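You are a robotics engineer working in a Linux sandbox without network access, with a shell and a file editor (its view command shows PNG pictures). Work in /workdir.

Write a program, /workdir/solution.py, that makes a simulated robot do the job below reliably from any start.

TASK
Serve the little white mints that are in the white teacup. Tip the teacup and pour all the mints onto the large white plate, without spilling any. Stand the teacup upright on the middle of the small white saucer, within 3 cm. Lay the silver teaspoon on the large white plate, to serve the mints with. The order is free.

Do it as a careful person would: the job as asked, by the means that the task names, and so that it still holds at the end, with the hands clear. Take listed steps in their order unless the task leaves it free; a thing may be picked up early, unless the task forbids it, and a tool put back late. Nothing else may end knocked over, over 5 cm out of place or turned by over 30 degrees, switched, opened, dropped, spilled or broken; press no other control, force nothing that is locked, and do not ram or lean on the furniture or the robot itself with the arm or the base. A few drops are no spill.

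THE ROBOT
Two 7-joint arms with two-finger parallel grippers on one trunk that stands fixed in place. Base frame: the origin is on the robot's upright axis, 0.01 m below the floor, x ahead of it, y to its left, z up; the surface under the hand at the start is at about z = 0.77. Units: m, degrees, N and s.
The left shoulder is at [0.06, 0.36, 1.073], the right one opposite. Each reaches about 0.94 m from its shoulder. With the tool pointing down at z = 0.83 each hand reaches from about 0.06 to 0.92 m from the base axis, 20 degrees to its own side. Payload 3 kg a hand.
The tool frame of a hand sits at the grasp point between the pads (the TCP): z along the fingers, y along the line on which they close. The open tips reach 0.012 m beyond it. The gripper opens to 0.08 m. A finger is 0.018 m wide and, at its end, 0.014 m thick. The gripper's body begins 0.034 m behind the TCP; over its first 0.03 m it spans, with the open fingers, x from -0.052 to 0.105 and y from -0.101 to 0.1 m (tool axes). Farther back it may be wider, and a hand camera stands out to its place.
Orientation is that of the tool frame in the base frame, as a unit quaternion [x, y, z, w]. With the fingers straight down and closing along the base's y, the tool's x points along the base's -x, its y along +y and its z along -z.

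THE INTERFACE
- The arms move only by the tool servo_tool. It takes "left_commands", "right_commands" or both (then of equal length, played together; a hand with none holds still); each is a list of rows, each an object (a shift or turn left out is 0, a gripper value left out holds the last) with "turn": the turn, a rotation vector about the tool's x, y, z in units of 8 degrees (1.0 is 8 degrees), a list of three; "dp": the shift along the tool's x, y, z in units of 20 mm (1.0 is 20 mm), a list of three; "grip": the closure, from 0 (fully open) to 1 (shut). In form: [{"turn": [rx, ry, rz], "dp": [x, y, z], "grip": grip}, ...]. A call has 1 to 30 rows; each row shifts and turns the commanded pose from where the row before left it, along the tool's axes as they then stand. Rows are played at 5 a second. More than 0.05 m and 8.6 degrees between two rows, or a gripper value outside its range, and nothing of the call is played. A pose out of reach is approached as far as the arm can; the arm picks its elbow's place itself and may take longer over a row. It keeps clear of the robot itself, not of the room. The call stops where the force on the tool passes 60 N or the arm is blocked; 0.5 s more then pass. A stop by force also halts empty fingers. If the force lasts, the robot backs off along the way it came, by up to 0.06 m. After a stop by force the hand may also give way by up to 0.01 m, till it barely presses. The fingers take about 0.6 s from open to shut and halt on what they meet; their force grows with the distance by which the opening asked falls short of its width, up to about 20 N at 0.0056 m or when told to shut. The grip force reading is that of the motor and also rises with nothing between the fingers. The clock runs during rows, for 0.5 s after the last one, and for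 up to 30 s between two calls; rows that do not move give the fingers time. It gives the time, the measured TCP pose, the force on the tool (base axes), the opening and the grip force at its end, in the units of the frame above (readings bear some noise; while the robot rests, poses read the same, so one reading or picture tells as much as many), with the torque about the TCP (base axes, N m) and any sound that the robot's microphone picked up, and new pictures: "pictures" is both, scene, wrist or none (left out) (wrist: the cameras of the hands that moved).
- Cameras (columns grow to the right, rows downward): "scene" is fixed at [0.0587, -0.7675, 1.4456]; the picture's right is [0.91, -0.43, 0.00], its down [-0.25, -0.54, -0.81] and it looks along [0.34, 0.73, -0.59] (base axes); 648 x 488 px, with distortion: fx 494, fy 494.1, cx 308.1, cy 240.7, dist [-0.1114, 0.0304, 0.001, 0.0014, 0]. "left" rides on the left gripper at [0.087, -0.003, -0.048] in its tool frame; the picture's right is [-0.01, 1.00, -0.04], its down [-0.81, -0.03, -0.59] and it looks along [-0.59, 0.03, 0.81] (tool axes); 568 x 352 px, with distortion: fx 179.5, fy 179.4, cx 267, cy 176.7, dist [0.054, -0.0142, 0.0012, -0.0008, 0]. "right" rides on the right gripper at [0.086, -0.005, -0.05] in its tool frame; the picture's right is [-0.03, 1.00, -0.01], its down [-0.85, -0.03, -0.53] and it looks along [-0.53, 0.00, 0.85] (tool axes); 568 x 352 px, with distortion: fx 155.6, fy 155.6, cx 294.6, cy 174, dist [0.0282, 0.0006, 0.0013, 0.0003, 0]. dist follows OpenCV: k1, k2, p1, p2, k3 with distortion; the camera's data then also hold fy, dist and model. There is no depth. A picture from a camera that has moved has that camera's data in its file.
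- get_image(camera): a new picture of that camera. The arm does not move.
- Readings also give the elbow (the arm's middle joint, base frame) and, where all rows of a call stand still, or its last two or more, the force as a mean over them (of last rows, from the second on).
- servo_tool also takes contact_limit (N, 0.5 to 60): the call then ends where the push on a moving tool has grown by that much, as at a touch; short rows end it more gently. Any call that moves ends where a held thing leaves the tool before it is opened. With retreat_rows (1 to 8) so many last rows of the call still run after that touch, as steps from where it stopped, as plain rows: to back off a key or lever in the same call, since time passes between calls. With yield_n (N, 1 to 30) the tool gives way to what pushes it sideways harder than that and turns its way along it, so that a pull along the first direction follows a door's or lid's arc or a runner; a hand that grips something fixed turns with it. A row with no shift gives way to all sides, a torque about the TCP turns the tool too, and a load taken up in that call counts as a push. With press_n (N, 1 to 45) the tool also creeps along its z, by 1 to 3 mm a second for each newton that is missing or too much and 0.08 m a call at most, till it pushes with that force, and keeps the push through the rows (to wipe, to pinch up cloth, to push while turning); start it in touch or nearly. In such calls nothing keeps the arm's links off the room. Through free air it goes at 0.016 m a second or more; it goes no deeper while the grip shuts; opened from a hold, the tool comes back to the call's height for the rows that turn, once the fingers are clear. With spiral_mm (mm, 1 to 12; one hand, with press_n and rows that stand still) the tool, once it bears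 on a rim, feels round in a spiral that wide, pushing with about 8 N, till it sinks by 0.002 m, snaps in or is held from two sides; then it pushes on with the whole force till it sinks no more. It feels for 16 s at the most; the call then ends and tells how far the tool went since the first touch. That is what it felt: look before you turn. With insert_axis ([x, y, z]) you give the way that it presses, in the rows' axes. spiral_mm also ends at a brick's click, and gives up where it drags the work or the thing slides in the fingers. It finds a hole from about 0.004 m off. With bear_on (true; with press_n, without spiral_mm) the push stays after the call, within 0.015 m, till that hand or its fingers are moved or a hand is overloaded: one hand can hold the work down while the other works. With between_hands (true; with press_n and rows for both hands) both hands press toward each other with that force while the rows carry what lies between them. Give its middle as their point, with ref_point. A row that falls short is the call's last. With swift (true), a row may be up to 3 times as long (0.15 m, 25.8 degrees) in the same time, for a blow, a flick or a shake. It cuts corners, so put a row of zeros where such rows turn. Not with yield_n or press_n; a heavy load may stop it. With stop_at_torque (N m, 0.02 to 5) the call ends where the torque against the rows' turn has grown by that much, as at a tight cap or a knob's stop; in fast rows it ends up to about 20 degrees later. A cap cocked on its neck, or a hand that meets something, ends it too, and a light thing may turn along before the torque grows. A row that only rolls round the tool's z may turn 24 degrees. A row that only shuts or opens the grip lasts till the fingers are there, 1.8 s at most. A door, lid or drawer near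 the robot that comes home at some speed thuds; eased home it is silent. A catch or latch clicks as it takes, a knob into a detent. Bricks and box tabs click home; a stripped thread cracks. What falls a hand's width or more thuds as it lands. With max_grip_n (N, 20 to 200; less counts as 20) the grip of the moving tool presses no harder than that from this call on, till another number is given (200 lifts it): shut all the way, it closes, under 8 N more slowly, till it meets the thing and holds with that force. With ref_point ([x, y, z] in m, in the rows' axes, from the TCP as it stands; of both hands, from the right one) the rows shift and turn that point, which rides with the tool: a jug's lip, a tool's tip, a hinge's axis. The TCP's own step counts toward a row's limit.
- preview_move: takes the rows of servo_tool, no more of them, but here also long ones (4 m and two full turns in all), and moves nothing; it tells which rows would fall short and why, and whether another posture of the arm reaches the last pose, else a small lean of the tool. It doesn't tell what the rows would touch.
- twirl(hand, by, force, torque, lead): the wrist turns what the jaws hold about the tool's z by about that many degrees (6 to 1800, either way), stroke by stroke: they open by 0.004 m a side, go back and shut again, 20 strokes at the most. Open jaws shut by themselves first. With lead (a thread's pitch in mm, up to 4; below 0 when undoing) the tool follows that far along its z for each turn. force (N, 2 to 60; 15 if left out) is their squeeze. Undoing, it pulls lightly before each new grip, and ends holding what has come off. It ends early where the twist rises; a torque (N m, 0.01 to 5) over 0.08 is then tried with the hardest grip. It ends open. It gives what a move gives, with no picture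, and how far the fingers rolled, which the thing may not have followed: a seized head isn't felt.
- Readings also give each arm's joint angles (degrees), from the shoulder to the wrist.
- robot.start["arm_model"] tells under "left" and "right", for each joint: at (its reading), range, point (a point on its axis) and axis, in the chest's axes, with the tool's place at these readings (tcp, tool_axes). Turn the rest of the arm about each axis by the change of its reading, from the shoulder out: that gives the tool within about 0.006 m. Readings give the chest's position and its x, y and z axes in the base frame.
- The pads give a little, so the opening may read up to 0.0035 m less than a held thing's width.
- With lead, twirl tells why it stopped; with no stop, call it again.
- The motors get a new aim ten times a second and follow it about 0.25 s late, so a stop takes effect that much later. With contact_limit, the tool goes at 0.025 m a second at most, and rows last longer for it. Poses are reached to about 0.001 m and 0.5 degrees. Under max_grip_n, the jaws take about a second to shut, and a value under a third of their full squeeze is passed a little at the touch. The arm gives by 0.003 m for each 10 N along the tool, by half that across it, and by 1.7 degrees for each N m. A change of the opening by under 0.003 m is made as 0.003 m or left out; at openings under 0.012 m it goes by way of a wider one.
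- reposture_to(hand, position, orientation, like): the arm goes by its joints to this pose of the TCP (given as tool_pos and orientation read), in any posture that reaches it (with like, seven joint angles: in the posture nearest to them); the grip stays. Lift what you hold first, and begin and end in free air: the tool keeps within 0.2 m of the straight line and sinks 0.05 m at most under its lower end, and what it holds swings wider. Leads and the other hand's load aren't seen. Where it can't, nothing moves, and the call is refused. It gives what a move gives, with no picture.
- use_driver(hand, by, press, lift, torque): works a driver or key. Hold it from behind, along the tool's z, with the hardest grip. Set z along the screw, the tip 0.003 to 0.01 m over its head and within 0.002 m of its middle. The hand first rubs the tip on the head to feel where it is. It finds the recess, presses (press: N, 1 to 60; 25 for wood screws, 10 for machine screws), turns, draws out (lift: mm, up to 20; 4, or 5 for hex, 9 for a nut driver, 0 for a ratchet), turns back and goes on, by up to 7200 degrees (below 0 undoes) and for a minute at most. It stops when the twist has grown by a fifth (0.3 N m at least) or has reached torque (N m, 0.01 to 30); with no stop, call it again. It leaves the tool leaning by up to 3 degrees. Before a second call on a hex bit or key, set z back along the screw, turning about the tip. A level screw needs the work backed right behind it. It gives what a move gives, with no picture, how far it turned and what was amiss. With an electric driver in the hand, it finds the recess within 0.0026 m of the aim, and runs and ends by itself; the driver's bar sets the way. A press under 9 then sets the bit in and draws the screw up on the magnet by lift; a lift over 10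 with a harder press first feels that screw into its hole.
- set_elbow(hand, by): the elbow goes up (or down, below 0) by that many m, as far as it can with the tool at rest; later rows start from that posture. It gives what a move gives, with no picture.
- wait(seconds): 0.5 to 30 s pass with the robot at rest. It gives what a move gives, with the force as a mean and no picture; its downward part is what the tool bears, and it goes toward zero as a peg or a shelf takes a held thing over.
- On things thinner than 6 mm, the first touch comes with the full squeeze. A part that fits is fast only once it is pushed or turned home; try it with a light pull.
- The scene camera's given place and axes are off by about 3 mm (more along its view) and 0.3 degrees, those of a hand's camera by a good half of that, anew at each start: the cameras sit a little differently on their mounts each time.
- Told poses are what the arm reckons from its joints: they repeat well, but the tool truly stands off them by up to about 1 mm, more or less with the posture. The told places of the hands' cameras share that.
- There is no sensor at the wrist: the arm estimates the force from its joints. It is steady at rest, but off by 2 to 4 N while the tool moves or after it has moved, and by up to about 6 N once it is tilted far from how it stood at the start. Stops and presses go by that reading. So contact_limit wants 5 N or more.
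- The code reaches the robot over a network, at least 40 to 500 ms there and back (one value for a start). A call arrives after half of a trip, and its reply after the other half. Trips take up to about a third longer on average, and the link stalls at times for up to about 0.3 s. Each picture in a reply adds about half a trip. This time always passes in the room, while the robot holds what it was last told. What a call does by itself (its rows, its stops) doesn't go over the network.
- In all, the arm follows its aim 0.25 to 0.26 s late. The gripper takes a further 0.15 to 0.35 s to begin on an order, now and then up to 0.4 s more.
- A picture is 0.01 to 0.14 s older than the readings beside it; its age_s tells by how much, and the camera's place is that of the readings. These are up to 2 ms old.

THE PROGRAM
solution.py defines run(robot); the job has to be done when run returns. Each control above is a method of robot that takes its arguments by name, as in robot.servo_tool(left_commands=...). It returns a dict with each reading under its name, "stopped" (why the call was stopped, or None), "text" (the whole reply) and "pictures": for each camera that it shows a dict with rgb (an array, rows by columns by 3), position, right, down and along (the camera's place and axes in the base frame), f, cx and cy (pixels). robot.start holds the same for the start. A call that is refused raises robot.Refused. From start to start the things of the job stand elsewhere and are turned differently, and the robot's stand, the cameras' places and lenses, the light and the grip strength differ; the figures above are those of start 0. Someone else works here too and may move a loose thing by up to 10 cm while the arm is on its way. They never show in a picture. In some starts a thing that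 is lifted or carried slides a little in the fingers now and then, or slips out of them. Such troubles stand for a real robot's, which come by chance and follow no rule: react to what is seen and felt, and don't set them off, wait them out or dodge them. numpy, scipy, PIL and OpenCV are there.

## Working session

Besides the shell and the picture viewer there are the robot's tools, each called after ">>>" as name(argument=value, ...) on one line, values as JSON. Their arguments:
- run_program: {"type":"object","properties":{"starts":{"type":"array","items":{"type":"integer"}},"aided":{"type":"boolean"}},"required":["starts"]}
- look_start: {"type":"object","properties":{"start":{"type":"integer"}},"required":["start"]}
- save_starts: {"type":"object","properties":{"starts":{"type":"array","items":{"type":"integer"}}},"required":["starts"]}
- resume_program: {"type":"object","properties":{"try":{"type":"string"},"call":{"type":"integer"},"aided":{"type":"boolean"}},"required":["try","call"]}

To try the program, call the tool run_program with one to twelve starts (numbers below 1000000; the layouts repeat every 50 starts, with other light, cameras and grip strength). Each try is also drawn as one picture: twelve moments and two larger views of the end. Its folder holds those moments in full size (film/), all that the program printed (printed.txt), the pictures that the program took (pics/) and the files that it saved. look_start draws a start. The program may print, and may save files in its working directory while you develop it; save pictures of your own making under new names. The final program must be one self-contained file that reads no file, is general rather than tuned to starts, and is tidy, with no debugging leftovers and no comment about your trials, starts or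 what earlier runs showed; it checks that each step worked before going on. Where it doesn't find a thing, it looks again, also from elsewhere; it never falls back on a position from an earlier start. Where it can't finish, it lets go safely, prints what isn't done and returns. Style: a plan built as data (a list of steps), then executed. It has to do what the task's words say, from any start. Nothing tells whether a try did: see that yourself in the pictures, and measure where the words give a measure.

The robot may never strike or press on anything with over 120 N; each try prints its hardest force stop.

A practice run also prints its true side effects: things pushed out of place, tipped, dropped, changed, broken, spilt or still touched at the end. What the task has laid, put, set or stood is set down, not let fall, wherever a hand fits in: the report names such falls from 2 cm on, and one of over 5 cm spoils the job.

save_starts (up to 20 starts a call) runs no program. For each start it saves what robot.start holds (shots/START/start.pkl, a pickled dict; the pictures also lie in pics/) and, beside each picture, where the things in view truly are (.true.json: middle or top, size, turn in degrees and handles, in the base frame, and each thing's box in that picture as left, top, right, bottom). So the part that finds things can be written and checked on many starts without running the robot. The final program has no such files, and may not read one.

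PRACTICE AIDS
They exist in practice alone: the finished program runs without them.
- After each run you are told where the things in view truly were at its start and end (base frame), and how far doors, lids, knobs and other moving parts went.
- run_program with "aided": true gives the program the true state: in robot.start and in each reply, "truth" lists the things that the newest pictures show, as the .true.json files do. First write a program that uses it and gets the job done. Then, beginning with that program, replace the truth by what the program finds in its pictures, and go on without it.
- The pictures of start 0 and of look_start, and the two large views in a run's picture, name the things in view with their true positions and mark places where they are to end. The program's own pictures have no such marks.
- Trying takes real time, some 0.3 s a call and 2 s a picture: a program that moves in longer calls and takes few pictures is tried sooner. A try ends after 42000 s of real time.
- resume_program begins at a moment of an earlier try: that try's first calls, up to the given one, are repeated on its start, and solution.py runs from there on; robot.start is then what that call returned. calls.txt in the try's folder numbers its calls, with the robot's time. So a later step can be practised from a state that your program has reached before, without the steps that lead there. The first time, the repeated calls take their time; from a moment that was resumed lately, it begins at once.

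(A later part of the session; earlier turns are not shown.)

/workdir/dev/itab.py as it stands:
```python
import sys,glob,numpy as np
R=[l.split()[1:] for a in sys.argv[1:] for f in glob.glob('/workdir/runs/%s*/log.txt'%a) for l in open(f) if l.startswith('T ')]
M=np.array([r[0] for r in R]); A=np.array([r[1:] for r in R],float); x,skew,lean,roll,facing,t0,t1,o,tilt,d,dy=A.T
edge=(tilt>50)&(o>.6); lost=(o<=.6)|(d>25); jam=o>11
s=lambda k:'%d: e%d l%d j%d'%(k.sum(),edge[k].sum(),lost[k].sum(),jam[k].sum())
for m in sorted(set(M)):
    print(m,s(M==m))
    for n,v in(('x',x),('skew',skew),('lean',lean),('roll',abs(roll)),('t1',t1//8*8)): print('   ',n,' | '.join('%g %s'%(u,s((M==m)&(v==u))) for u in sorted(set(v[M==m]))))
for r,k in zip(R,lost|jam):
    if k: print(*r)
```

```bash
cd /workdir && python3 dev/itab.py 043; cat runs/043*/log.txt | grep -v '^T' | sort | uniq -c | cut -c1-100
```

```text
A 63: e41 l12 j0
    x -0.055 8: e2 l3 j0 | -0.038 19: e14 l4 j0 | -0.026 9: e6 l2 j0 | -0.014 11: e8 l1 j0 | 0 11: e7 l1 j0 | 0.011 5: e4 l1 j0
    skew 24 20: e15 l2 j0 | 36 15: e11 l1 j0 | 42 11: e4 l6 j0 | 48 17: e11 l3 j0
    lean -20 14: e8 l3 j0 | -10 24: e15 l5 j0 | 0 11: e9 l2 j0 | 10 14: e9 l2 j0
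    roll 0 37: e29 l1 j0 | 6 26: e12 l11 j0
    t1 0 21: e14 l4 j0 | 8 14: e7 l1 j0 | 16 17: e12 l4 j0 | 176 11: e8 l3 j0
B 64: e34 l19 j0
    x -0.055 10: e1 l8 j0 | -0.038 19: e11 l6 j0 | -0.026 7: e3 l2 j0 | -0.014 12: e8 l2 j0 | 0 5: e3 l1 j0 | 0.011 11: e8 l0 j0
    skew 24 11: e7 l2 j0 | 36 18: e9 l7 j0 | 42 21: e13 l5 j0 | 48 14: e5 l5 j0
    lean -20 18: e9 l6 j0 | -10 14: e8 l4 j0 | 0 23: e14 l4 j0 | 10 9: e3 l5 j0
    roll 0 30: e20 l3 j0 | 6 34: e14 l16 j0
    t1 0 8: e1 l3 j0 | 8 16: e6 l4 j0 | 16 16: e9 l6 j0 | 24 2: e2 l0 j0 | 32 4: e4 l0 j0 | 40 3: e3 l0 j0 | 48 1: e1 l0 j0 | 88 1: e1 l0 j0 | 144 5: e1 l4 j0 | 152 1: e0 l1 j0 | 168 1: e0 l1 j0 | 176 6: e6 l0 j0
C 64: e36 l18 j0
    x -0.055 10: e4 l4 j0 | -0.038 20: e6 l11 j0 | -0.026 7: e4 l1 j0 | -0.014 10: e10 l0 j0 | 0 11: e8 l2 j0 | 0.011 6: e4 l0 j0
    skew 24 18: e11 l4 j0 | 36 15: e9 l4 j0 | 42 19: e11 l6 j0 | 48 12: e5 l4 j0
    lean -20 13: e6 l6 j0 | -10 15: e10 l3 j0 | 0 22: e11 l5 j0 | 10 14: e9 l4 j0
    roll 0 28: e17 l2 j0 | 6 36: e19 l16 j0
    t1 0 5: e2 l1 j0 | 8 22: e15 l3 j0 | 16 22: e10 l8 j0 | 32 1: e1 l0 j0 | 40 1: e1 l0 j0 | 152 2: e0 l2 j0 | 168 2: e0 l2 j0 | 176 9: e7 l2 j0
B -0.038 36 -20 6 0 150 152 0.0 171 14 30
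C -0.038 48 0 6 0 176 170 0.0 171 13 22
A 0.011 42 10 6 0 176 176 0.0 173 2 27
A -0.055 24 0 -6 0 18 18 0.0 12 22 20
B -0.026 48 -10 -6 0 176 150 0.0 173 7 33
C 0.0 48 0 6 0 176 174 0.0 174 1 28
B -0.038 42 10 -6 0 176 150 0.0 173 16 1
C 0.0 42 10 -6 0 176 176 0.0 173 1 13
C -0.038 24 -10 6 180 0 18 0.0 18 8 27
C -0.038 36 0 -6 180 0 18 0.0 13 8 25
C -0.055 36 0 -6 180 18 18 0.0 18 31 39
B -0.055 48 -10 0 180 18 18 0.0 4 48 42
B -0.055 48 0 0 180 13 13 0.0 13 70 13
B -0.055 42 -20 6 0 18 18 0.0 14 33 46
C -0.055 24 10 6 180 13 13 0.0 13 23 24
B -0.038 36 10 -6 0 13 13 0.0 5 20 37
B -0.055 24 -20 -6 0 5 0 0.0 0 23 24
C -0.038 42 -20 6 0 176 176 0.0 176 55 27
A -0.026 42 -20 6 0 18 18 0.0 90 8 20
B -0.014 48 -20 6 180 18 14 0.0 2 15 37
A -0.038 48 -10 -6 180 13 13 0.0 18 26 56
A -0.055 42 -20 0 0 18 18 0.0 4 7 14
C -0.038 36 -20 -6 0 18 18 0.0 0 16 34
A -0.055 36 -20 6 0 0 0 0.0 0 34 36
B -0.038 36 -10 6 0 0 18 0.0 12 17 31
C -0.038 36 -20 -6 0 0 18 0.0 0 10 31
B -0.055 42 10 0 0 18 22 0.0 8 23 17
B -0.026 42 10 -6 0 13 2 0.0 3 9 34
C -0.038 42 -20 6 180 5 5 0.0 5 27 42
A -0.026 48 -10 -6 180 5 5 0.0 173 14 19
B 0.0 36 0 -6 180 173 172 0.0 172 3 32
A 0.0 48 -10 6 180 176 176 0.0 173 5 34
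B -0.014 36 0 -6 0 176 150 0.0 173 9 15
C -0.055 24 -10 6 0 176 155 0.0 171 1 2
B -0.055 24 -10 -6 0 176 150 0.0 173 1 6
C -0.026 42 -10 -6 180 176 155 0.0 170 16 28
A -0.038 24 10 -6 0 18 18 0.0 13 14 29
C -0.038 48 0 -6 180 13 16 0.0 3 11 18
B -0.038 42 10 6 0 5 13 0.0 13 19 47
A -0.038 42 -10 6 0 0 0 0.0 18 21 2
C -0.055 48 10 0 0 13 10 0.0 5 48 45
A -0.038 42 -10 6 180 5 5 0.0 5 27 42
C -0.038 42 10 0 0 18 18 0.0 18 27 42
B -0.055 36 -20 6 0 0 0 0.0 0 32 38
A -0.014 42 0 -6 180 176 176 0.0 173 5 23
C -0.038 42 -20 6 0 5 18 0.0 0 23 42
B -0.038 48 0 -6 180 0 17 0.0 4 14 14
C -0.038 24 -20 -6 0 13 13 0.0 0 3 3
B -0.055 36 -20 6 180 18 18 0.0 0 38 31
      2 E the left hand fell short of its aim
      1 E the left hand has no clear way
```

```bash
cd /workdir && wc -l src/*.py && cat src/p7_choices.py
```

```text
  105 src/p1_geometry.py
  131 src/p2_arm.py
  152 src/p3_vision.py
  199 src/p4_things.py
  105 src/p5_rig.py
  133 src/p6_room.py
  185 src/p7_choices.py
  373 src/p8_job.py
 1383 total
# ---------------------------------------------------------------- ways to grip, pour and set down

# Each choice has a score that tells how good it is: from 0 down it can't be done.
# A grasp's `width` is the opening and its `seat` the thing's pose in the tool frame, once the fingers are shut.
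Grasp = namedtuple("Grasp", "score hand kind pose opening width seat")
Setdown = namedtuple("Setdown", "score pose onto")
Pour = namedtuple("Pour", "score yaw outward lead")

HOVER, RELEASE = 0.055, 0.018
POURING_LEAN = 40
POURING_TILT = 85    # from this tilt of the cup on, mints may come out
TILTS = np.r_[0:POURING_TILT:5, POURING_TILT:115:0.3, 115:130:0.75]
JIGGLES = np.r_[0.5, np.ones(17), 0.5, 0] * (-1) ** np.arange(20)
PLATE_PROFILE = ([0.055, 0.092, 0.11, 0.14], [PLATE_FLOOR, DISH_RIM, DISH_RIM, 0])

# Where to pinch the spoon: places along it, skews and rolls of the hand, offsets to one side, and a cost.
# Close neighbours call for skew. The stem comes in line as the fingers shut; the bowl stays askew and is
# apt to spring out, so it is the last resort.
STEM_PLACES = (0.018, 0.011, 0.004, -0.004, -0.014, -0.026, -0.038)
SPOON_PARTS = {
    "stem": (STEM_PLACES, range(-48, 49, 6), (-12, -6, 0, 6, 12), (0,), 0.0),
    "stem off centre": (STEM_PLACES[1:], range(-56, 57, 8), (0,), (-0.012, 0.012), 0.4),
    "bowl": ((0.039, 0.046, 0.051), range(-60, 61, 10), (0,), (-0.012, 0, 0.012), 3.0),
}


def best_of(choices):
    return max(choices, key=lambda choice: choice.score)


def rated(comfort, cost):
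    """Ranks what is possible by comfort and cost, ahead of all that is not."""
    return np.where(comfort > 0, comfort * np.exp(-np.asarray(cost)), comfort)


def best_for(room, arms, grasps, uses):
    """The best grasp, scored together with what has to follow from it."""
    best = grasps[0]._replace(score=0)
    for grasp in sorted(grasps, key=lambda grasp: -grasp.score):
        for use in uses:
            if grasp.score > best.score:
                grasp = grasp._replace(score=grasp.score * use(room, arms[grasp.hand], grasp).score)
        best = best_of([best, grasp])
    return best


def load_of(grasp):
    return carried(grasp.seat, SHAPES[grasp.kind])


def cup_grasps(room, arm):
    """The best pinch of the cup's wall to either side of the lip, for each lean of the hand. To pour,
    the hand leans far back, so that it is still above the plate when the cup is tipped past level."""
    cup, opening = room.places["cup"], 0.032
    for side, lean in itertools.product((1, -1), (POURING_LEAN, 20, 0)):
        pinch = (shift(-0.002, side * (CUP_RADIUS - 0.0022), CUP_HEIGHT - 0.009)
                 @ turn("x", -5 * side) @ turn("y", -lean) @ DOWN)
        lips = np.array([lip for lip in range(-180, 180, 5) if abs(wrap(lip + 90 * side)) >= 45])
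        poses = np.array([cup @ turn("z", lip) @ pinch for lip in lips])
        comfort = room.comfort(arm, raised(poses, 0, HOVER, 2 * HOVER), opening, ignore=("cup",))
        scores = rated(comfort.min(1), np.interp(abs(lips), (20, 45, 65, 90), (1.2, 0.6, 0.1, 0)))
        pose = poses[scores.argmax()]
        yield Grasp(scores.max(), arm.name, "cup", pose, opening, 0.005, inv(pose) @ cup)


@functools.cache
def spoon_pinches(part, facing, lean):
    """The pinches of one part of a spoon at the origin, as {opening: [(cost, pose, width, seat)]}."""
    pinches = {}
    places, skews, rolls, asides, base_cost = SPOON_PARTS[part]
    for x, skew, roll, aside in itertools.product(places, skews, rolls, asides):
        attitude = turn("z", facing) @ turn("x", roll) @ turn("y", -lean) @ DOWN @ shift(z=-0.007)
        centred = shift(x, 0, 0.008) @ turn("z", skew) @ attitude
        seen = carried(inv(centred @ shift(y=aside)), SPOON_OUTLINE[0])
        opening = round(2 * abs(seen[abs(seen[:, 0]) < 0.012, 1]).max() + 0.02, 2)
        tips_height = (opening / 2 + 0.014) * np.sin(np.radians(abs(roll)))
        if opening <= FULL_OPENING and tips_height < np.interp(x, *SPOON_STEM[:, ::2].T) - 0.0028:
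            cost = base_cost + 12 * abs(x - 0.015) + (skew / 60)**2 + (roll / 18)**2 + (lean / 50)**2
            if part == "bowl":
                width, seat = np.ptp(seen[-SPOON_BOWL.shape[1]:, 1]), inv(centred)
            else:
                width, seat = 0.006, inv(shift(x, 0, 0.008) @ attitude)
            pinches.setdefault(opening, []).append((cost, centred @ shift(y=aside), width, seat))
    return pinches


def spoon_grasps(room, arm):
    """The best pinch of each part of the spoon, for each way that the hand faces and leans."""
    ignore = ("spoon", *room.dishes_under(room.places["spoon"]))
    for way in itertools.product(SPOON_PARTS, (0, 180), range(-40, 21, 10)):
        grasps = []
        for opening, pinches in spoon_pinches(*way).items():
            costs, poses, widths, seats = zip(*pinches)
            poses = room.places["spoon"] @ poses
            jammed = room.clearance(carried(poses @ seats, SHAPES["spoon"])[:, :, None], ignore) < 0.004
            scores = rated(room.comfort(arm, raised(poses, 0, HOVER), opening, ignore=ignore).min(1),
                           costs + 6 * jammed.mean(1))
            best = scores.argmax()
            grasps.append(Grasp(scores[best], arm.name, "spoon", poses[best], opening, widths[best], seats[best]))
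        yield best_of(grasps)


def choose_setdown(room, arm, grasp, places, costs, onto=None):
    """The best of these poses for the held thing, as a pose of the tool."""
    poses = np.array(places) @ inv(grasp.seat)
    comfort = room.comfort(arm, raised(poses, 0, HOVER, 2 * HOVER), grasp.width + RELEASE, load_of(grasp),
                           (grasp.kind, onto))
    twist = abs(arm.posture(poses)[0] - arm.posture(grasp.pose)[0])[:, 6]
    scores = rated(comfort.min(1), costs + twist / 1500)
    return Setdown(scores.max(), poses[scores.argmax()], onto)


def choose_stand(room, arm, grasp):
    middle = room.places["saucer"] @ shift(z=PLATE_FLOOR)
    return choose_setdown(room, arm, grasp, [middle @ turn("z", yaw) for yaw in range(0, 360, 10)], 0, "saucer")


def choose_lay(room, arm, grasp):
    """The best place for the spoon on the plate, with the fingers and the spoon beside the mints."""
    middle = room.places["plate"] @ shift(z=PLATE_FLOOR + 0.0035)
    places = np.array([middle @ turn("z", around) @ shift(along, aside) for around in range(0, 360, 15)
                       for aside in (-0.044, -0.034, -0.024, -0.012, 0.012, 0.024, 0.034, 0.044)
                       for along in (-0.01, 0, 0.01)])
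    reach = (grasp.width + RELEASE) / 2 + 0.012
    fingers = carried(places @ inv(grasp.seat), box((-0.009, 0.009), (-reach, reach), (0.01, 0.01), 0.01))
    spoon = carried(places, SHAPES["spoon"])
    costs = 0
    for points, weight, room_for_them in ((spoon, 1.5, 0.076), (fingers, 2.5, 0.07)):
        nearest = gap(points[:, :, None], room.mints["plate"]).min(2, initial=1)
        costs += weight * np.clip(1.2 - nearest / 0.012, 0, 1).mean(1)
        costs += 30 * np.maximum(gap(points, middle[:3, 3]).max(1) - room_for_them, 0)
    return choose_setdown(room, arm, grasp, places, costs, "plate")


def choose_aside(room, arm, grasp, near=None):
    """A free spot for the held thing between the things of the job, in reach of both hands."""
    corners = np.array([place[:3, 3] for place in room.places.values()])
    shares = np.array([s for s in itertools.product(range(9), repeat=len(corners)) if sum(s) == 8]) / 8
    spots = np.c_[shares @ corners[:, :2], np.full(len(shares), room.table)]
    free = room.clearance(spots[:, None] + [0, 0, 0.01], (grasp.kind,))
    farthest = np.maximum(gap(spots, arm.shoulder), gap(spots, arm.other_shoulder))
    costs = 15 * np.maximum(0.15 - free, 0) + 8 * np.maximum(farthest - 0.65, 0)
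    if near is not None:
        costs += 10 * gap(spots, near)
    options = [(shift(*spots[i]) @ turn("z", yaw), costs[i])
               for i in np.argsort(costs)[:50] for yaw in range(0, 360, 20)]
    return choose_setdown(room, arm, grasp, *zip(*options))


def tipping(arm, grasp, outward, lead, rows=slice(None)):
    """Tool poses for rows of TILTS that tip the cup toward +x with its lip close over a plate at the origin.
    The lip keeps to the near half, so that the mints have the whole plate to run out on and leave room for
    the spoon. It jiggles, so that they trickle out, and it sweeps about, so that they lie flat.
    The upright cup stands off by `lead` toward `outward`, and comes in before the mints slide."""
    cup, stand_off = grasp.seat @ turn("z", bearing(-grasp.seat[0])), lead * heading(outward)
    poses = []
    for beat, tilt in zip(np.cumsum(TILTS > POURING_TILT)[rows], TILTS[rows]):
        sweep = np.sin(np.radians([13 * beat, 30 * beat]))
        ahead, aside, jiggle = min(beat / 8, 1) * np.r_[sweep, JIGGLES[beat % len(JIGGLES)]]
        y = stand_off[1] / 10 + (0.046 - abs(stand_off[1]) / 10) * aside
        lip = np.array([-0.035 + 6 * y**2 + 0.019 * ahead + 0.015 * jiggle, y, 0])
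        pose = (shift(*lip + stand_off * np.interp(tilt, (40, 80), (1, 0))) @ turn("y", tilt)
                @ shift(-CUP_RADIUS, 0, -CUP_HEIGHT) @ inv(cup))
        rises = []
        for points, margin in ((load_of(grasp), np.interp(tilt, (40, 80), (0.024, 0.014))), (arm.body, 0.008)):
            points = carried(pose, points)
            rises.append((np.interp(gap(points, (0, 0)), *PLATE_PROFILE) + margin - points[:, 2]).max())
        poses.append(shift(z=max(rises)) @ pose)
    return np.array(poses)


def choose_pour(room, arm, grasp):
    """The best way to tip the cup over the plate; none counts that would pour from high up."""
    choices, yaws, rows = [Pour(-1, 0, 0, 0)], range(0, 360, 10), np.r_[0:18:2, 26:len(TILTS):6]
    for lead, outward in [(0, 0), *itertools.product((0.04, 0.08, 0.12), range(0, 360, 45))]:
        poses = tipping(arm, grasp, outward, lead, rows)
        fall = carried(poses[TILTS[rows] > 106] @ grasp.seat, CUP_BODY)[..., 2].min(1).mean() - PLATE_FLOOR
        if fall < 0.052:
            poses = np.array([room.places["plate"] @ turn("z", yaw) @ poses for yaw in yaws])
            comfort = room.comfort(arm, poses, grasp.width, load_of(grasp), ("cup", "plate"))
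            scores = rated(comfort.min(1), 2 * lead + 75 * max(fall - 0.024, 0) + 1 - comfort.mean(1))
            choices.append(Pour(scores.max(), yaws[scores.argmax()], outward, lead))
    return best_of(choices)
```

```bash
cd /workdir && cat src/p8_job.py
```

```text
# ---------------------------------------------------------------- the job

SURVEY = {
    "left": [(0.42, 0.36), (0.42, 0.18), (0.40, 0.0), (0.54, 0.05), (0.60, 0.18), (0.62, 0.36),
             (0.84, 0.32), (0.86, 0.17), (0.80, 0.02)],
    "right": [(0.42, -0.13), (0.40, -0.31), (0.38, -0.49), (0.58, -0.47), (0.62, -0.30), (0.58, -0.13),
              (0.82, -0.12), (0.84, -0.28), (0.80, -0.44)],
}
SURVEY_HEIGHTS = (1.12, 1.09, 1.16)
PARKED = {"left": shift(0.36, 0.62, 1.12) @ turn("z", 40) @ DOWN,
          "right": shift(0.36, -0.62, 1.12) @ turn("z", -40) @ DOWN}
GRASPS = {"cup": cup_grasps, "spoon": spoon_grasps}
FLOOR_RADII = {"cup": 0.026, "plate": 0.082}
CLOSE_UP = 0.75            # the zoom for things that are very near the camera
MOST_SLIP = (12, 0.011)    # a cup that has swung or slid further in the fingers is taken anew


class Job:
    """The actions and checks of the plan, and what the robot knows between them."""

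    def __init__(self, robot):
        self.rig = Rig(robot)
        self.arms = self.rig.arms
        self.surveys = 0
        self.room = None
        self.held = None
        self.poured = False

    # -------- moving about

    def go(self, hand, goal):
        """Takes a hand to a pose on a clear way, after the other one has made room."""
        for other in set(HANDS) - {hand}:
            self.park(other)
        self.travel(hand, goal)

    def travel(self, hand, goal):
        holding = self.held and self.held.hand == hand
        carrying = (load_of(self.held), (self.held.kind,)) if holding else ()
        way = self.room.path(self.arms[hand], self.rig.pose(hand), goal, self.rig.opening(hand), *carrying)
        if holding:
            self.held.carry(way)
        else:
            self.rig.follow(hand, way)

    def park(self, hand):
        if not self.rig.is_at(hand, PARKED[hand]):
            self.travel(hand, PARKED[hand])
            self.rig.untwist(hand)

    def clear_hands(self):
        for hand in sorted(HANDS, key=lambda hand: -self.rig.pose(hand)[2, 3]):
            self.park(hand)

    # -------- looking

    def survey(self):
        """Looks over the whole table with both hands' cameras, each time from another height."""
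        views, height = [], SURVEY_HEIGHTS[self.surveys % len(SURVEY_HEIGHTS)]
        self.surveys += 1
        self.rig.play({hand: [{"grip": 0}] for hand in HANDS})
        for eyes in zip(*SURVEY.values()):
            aims = {hand: self.arms[hand].looking_from((*eye, height)) for hand, eye in zip(SURVEY, eyes)}
            reason = self.rig.play({hand: self.rig.rows(hand, self.arms[hand].route([self.rig.pose(hand), aim, aim]))
                                    for hand, aim in aims.items()})
            if reason:
                raise Trouble(reason)
            views += map(self.rig.view, HANDS)
        table = self.room.table if self.room else table_height(views)
        scans = [Scan(views, TABLE, table + level) for level in (LEVELS if self.room else LEVELS[:1])]
        places = dict(self.room.places) if self.room else {}
        for kind in BULK:
            pose = find(kind, scans)
            if pose is not None:
                places[kind] = pose
            elif kind not in places:
                raise Trouble(f"the {kind} is not to be seen")
        if not self.room:
            table = np.median([places[kind][2, 3] for kind in (*DISHES, "cup")])
        self.room = Room(table, places, obstacle_heights(scans[0], scans[0].round_things(), places))
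        for hand in HANDS:
            self.rig.untwist(hand)

    def locate(self, *kinds):
        """Looks closely at where the first of these things was, from other sides after each survey,
        and finds them all there."""
        place = self.room.places[kinds[0]][:3, 3]
        arm = min(self.arms.values(), key=lambda arm: gap(place, arm.shoulder))
        views = []
        for around in np.array([135, -135, -45, 45]) + 35 * (self.surveys - 1):
            eye = place + [0, 0, 0.25] + 0.065 * heading(arm.bearing_to(place) + around)
            self.go(arm.name, arm.looking_from(eye))
            self.rig.grip(arm.name, FULL_OPENING)
            views.append(self.rig.view(arm.name))
        scans = [Scan(views, Grid.around(place, 0.2), self.room.table + level, doubt=0.5) for level in LEVELS]
        for kind in kinds:
            pose = find(kind, scans)
            if pose is None:
                raise Trouble(f"the {kind} is not where it was")
            self.room.put(kind, pose)
            if kind in FLOOR_RADII:
                self.room.mints[kind] = find_mints(views, pose[:3, 3] + [0, 0, 0.013], FLOOR_RADII[kind])

    def still_there(self, kind, hand, leeway=LEEWAY):
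        """Whether a thing that the hand has come close to is where it was; if not, notes where it is."""
        view = self.rig.view(hand, load_of(self.held) if self.held else None, zoom=CLOSE_UP)
        offset = offset_seen(view, kind, self.room.places[kind])
        if offset is None:
            raise Trouble(f"the {kind} is not where it was")
        if gap(offset, (0, 0)) <= leeway:
            return True
        self.room.put(kind, shift(*offset) @ self.room.places[kind])
        return False

    def confirm(self, kind, hand, leeway=LEEWAY):
        if not self.still_there(kind, hand, leeway):
            raise Trouble(f"the {kind} has moved")

    # -------- taking and setting down

    def take_for(self, kind, *uses):
        """Takes a thing in a way that suits what follows. Where no way does, it first moves it to a free spot."""
        for may_move in (True, False):
            self.locate(kind)
            grasps = [grasp for arm in self.arms.values() for grasp in GRASPS[kind](self.room, arm)]
            fitting = best_for(self.room, self.arms, grasps, uses)
            if not may_move or fitting.score > 0.12 * best_of(grasps).score:
                break
            self.take(best_of(grasps))
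            self.set_down(choose_aside)
        self.take(fitting)

    def take(self, grasp):
        if grasp.score <= 0:
            raise Trouble(f"no hand can get at the {grasp.kind}")
        hand = grasp.hand
        self.rig.grip(hand, grasp.opening)
        self.go(hand, shift(z=HOVER) @ grasp.pose)
        self.confirm(grasp.kind, hand)
        if grasp.kind == "spoon":
            self.rig.touch_down(hand, grasp.pose, 0.014)
        else:
            self.rig.move(hand, grasp.pose, step=0.005, contact_limit=8)
        self.confirm(grasp.kind, hand, 1.5 * LEEWAY)
        if grasp.kind == "spoon":
            self.pinch_spoon(grasp)
        else:
            self.rig.grip(hand, 0)
        self.held = Hold(self.rig, grasp)
        if self.held.is_lost() or self.held.width > 2 * grasp.width:
            self.release()
            raise Trouble(f"the fingers got no good hold on the {grasp.kind}")
        self.rig.lift(hand, CARRY_HEIGHT)
        self.held.check(look=True)

    def pinch_spoon(self, grasp):
        """Shuts the fingers slowly, which turns the spoon in line but may roll it on edge.
        So they ease off to let it lie flat, reach down to the table again and shut once more."""
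        hand = grasp.hand
        self.rig.grip(hand, 0, by_way_of=np.arange(grasp.opening, 0.012, -0.0031))
        for _ in range(2):
            self.rig.grip(hand, max(self.rig.opening(hand) + 0.006, 0.0135))
            self.rig.touch_down(hand, grasp.pose, 0.014)
            self.rig.grip(hand, 0)
            if self.rig.opening(hand) > grasp.width / 2:
                break

    def choose(self, how, *more):
        choice = how(self.room, self.arms[self.held.hand], self.held, *more)
        if choice.score <= 0:
            raise Trouble(f"there is no room to handle the {self.held.kind}")
        return choice

    def set_down(self, how, *more):
        hand = self.held.hand
        for _ in range(3):
            choice = self.choose(how, *more)
            self.go(hand, shift(z=0.035) @ choice.pose)
            if not choice.onto or self.still_there(choice.onto, hand):
                break
        else:
            raise Trouble(f"the {choice.onto} is not where it was")
        self.held.check(look=True)
        if choice.onto == "plate":    # without pressing: a squeezed mint would shoot off
            self.rig.lower(hand, choice.pose, 0.012)
        else:
            self.rig.touch_down(hand, choice.pose, 0.016)
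        self.release()

    def release(self):
        hand, kind = self.held.hand, self.held.kind
        self.room.put(kind, self.rig.pose(hand) @ self.held.seat)
        self.rig.grip(hand, max(self.rig.opening(hand), self.held.width) + RELEASE)
        self.held = None
        self.rig.lift(hand, HOVER)

    def let_go(self):
        """Frees the hand: what it still holds is set down on the nearest free spot or, failing that, where it is."""
        hold = self.held
        if hold and not hold.is_lost():
            hold.tries_to_let_go += 1
            tool = self.rig.pose(hold.hand)
            if hold.tries_to_let_go <= 3:
                self.set_down(choose_aside, (tool @ hold.seat)[:3, 3])
            else:
                self.rig.feel_down(hold.hand, at_height(tool, self.room.table))
        if self.held:
            self.release()

    def start_afresh(self):
        if self.room:
            self.let_go()
            self.clear_hands()
            self.survey()

    # -------- actions

    def take_cup_to_pour(self):
        self.take_for("cup", choose_stand, choose_pour)

    def take_cup_to_stand(self):
        self.take_for("cup", choose_stand)

    def take_spoon(self):
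        self.locate("plate")
        self.take_for("spoon", choose_lay)

    def pour(self):
        """Tips the cup over the plate and, whatever happens, brings it upright again there."""
        hold, way = self.held, self.choose(choose_pour)
        frame = self.room.places["plate"] @ turn("z", way.yaw)

        def poses(rows):
            return frame @ tipping(self.arms[hold.hand], hold, way.outward, way.lead, rows)

        self.go(hold.hand, *poses([0]))
        try:
            for tilt in TILTS[TILTS < POURING_TILT]:
                self.rig.move(hold.hand, *poses(TILTS == tilt))
                hold.check()
                if tilt in (40, 70):
                    self.confirm("plate", hold.hand)
            for stage in in_parts(np.nonzero(TILTS >= POURING_TILT)[0], len(JIGGLES)):
                hold.check(look=True)
                self.rig.move(hold.hand, *poses(stage), step=0.049)
                self.poured = True
        finally:
            if not hold.is_lost():
                tilt = np.degrees(np.arccos(np.clip((self.rig.pose(hold.hand) @ hold.seat)[2, 2], -1, 1)))
                for pose in (self.rig.pose(hold.hand), *poses(TILTS <= min(tilt, POURING_TILT))[::-1]):
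                    self.rig.move(hold.hand, shift(z=0.012) @ pose, step=0.01, swing=5)

    def stand_cup(self):
        self.set_down(choose_stand)

    def lay_spoon(self):
        self.set_down(choose_lay)

    # -------- checks

    def knows_the_table(self):
        return self.room is not None

    def cup_is_empty(self):
        if self.poured:
            self.locate("cup")
        return self.poured and not len(self.room.mints["cup"])

    def rests_on(self, kind, dish, within):
        def is_near():
            return gap(self.room.places[kind][:3, 3], self.room.places[dish][:3, 3]) < within

        if is_near():
            self.locate(dish, kind)
        return is_near()

    def cup_is_on_saucer(self):
        return self.rests_on("cup", "saucer", 0.015)

    def spoon_is_on_plate(self):
        return self.rests_on("spoon", "plate", 0.062)

    def hands_are_clear(self):
        return not self.held and all(self.rig.is_at(hand, PARKED[hand]) for hand in HANDS)


class Hold:
    """A grasp once the fingers are shut: keeps track of how the thing sits in them."""

    def __init__(self, rig, grasp):
        self.rig, self.grasp = rig, grasp
        self.hand, self.kind, self.pose, self.seat = grasp.hand, grasp.kind, grasp.pose, grasp.seat
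        self.width = rig.opening(self.hand)
        self.slip = np.zeros(2)
        self.tries_to_let_go = 0
        if self.kind == "cup":
            self.camera_error, _ = fit_cup(rig.view(self.hand, zoom=CLOSE_UP), self.cup_seen(), [(-0.007, 0.007)] * 3)

    def slipped(self, swing, slide):
        """The seat of a cup that has swung about the pads and slid along its own axis."""
        return turn("y", swing) @ self.grasp.seat @ shift(z=-slide)

    def cup_seen(self):
        """How the cup's pose in the camera's view depends on the camera's error and on a new slip."""
        tool = self.rig.pose(self.hand)
        return lambda x, y, z, *slip: tool @ shift(x, y, z) @ (self.slipped(*slip) if slip else self.seat)

    def look_for_slip(self):
        view = self.rig.view(self.hand, zoom=CLOSE_UP)
        play = [(error - 0.002, error + 0.002) for error in self.camera_error]
        _, unchanged = fit_cup(view, self.cup_seen(), play)
        values, changed = fit_cup(view, self.cup_seen(), play + [(-40, 2), (-0.002, 0.03)])
        if changed > max(1.25 * unchanged, 0.33):
            self.slip, self.seat = values[3:], self.slipped(*values[3:])

    def is_lost(self):
        return self.rig.opening(self.hand) < 0.0007

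    def check(self, look=False):
        """Feels that the thing is still held; looks at the cup if asked or if the fingers have moved."""
        if self.is_lost():
            raise Trouble(f"the {self.kind} is not in the hand")
        if self.kind == "cup" and (look or abs(self.rig.opening(self.hand) - self.width) > 0.00025):
            self.width = self.rig.opening(self.hand)
            self.look_for_slip()
            if any(abs(self.slip) > MOST_SLIP) and not self.tries_to_let_go:
                raise Trouble("the cup has slipped in the fingers")

    def carry(self, poses):
        for part in in_parts(poses, 4 if self.kind == "cup" else 20):
            self.rig.follow(self.hand, part)
            self.check()


# ---------------------------------------------------------------- the plan

Step = namedtuple("Step", "goal actions is_done")

PLAN = [
    Step("find the things on the table", [Job.survey], Job.knows_the_table),
    Step("pour all the mints onto the plate", [Job.take_cup_to_pour, Job.pour, Job.stand_cup], Job.cup_is_empty),
    Step("stand the cup on the middle of the saucer", [Job.take_cup_to_stand, Job.stand_cup], Job.cup_is_on_saucer),
    Step("lay the spoon on the plate", [Job.take_spoon, Job.lay_spoon], Job.spoon_is_on_plate),
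    Step("see that the cup is still on the saucer", [Job.take_cup_to_stand, Job.stand_cup], Job.cup_is_on_saucer),
    Step("clear the hands", [Job.let_go, Job.clear_hands], Job.hands_are_clear),
]
ATTEMPTS = 10


def carry_out(step, job, failures):
    """Does a step until its check holds; after a failure it puts down what it holds and looks anew."""
    failed = False
    for attempt in range(ATTEMPTS + 1):
        try:
            if failed or job.held:
                job.start_afresh()
            failed = False
            if step.is_done(job):
                return True
            for action in step.actions if attempt < ATTEMPTS else ():
                action(job)
        except failures as failure:
            print(f"Trying to {step.goal}: {failure}")
            failed = True
    return False


def run(robot):
    job = Job(robot)
    for step in PLAN:
        possible = step is PLAN[0] or job.knows_the_table()
        done = possible and carry_out(step, job, (Trouble, robot.Refused))
        print(f"{'Done' if done else 'NOT done'}: {step.goal}.")
```

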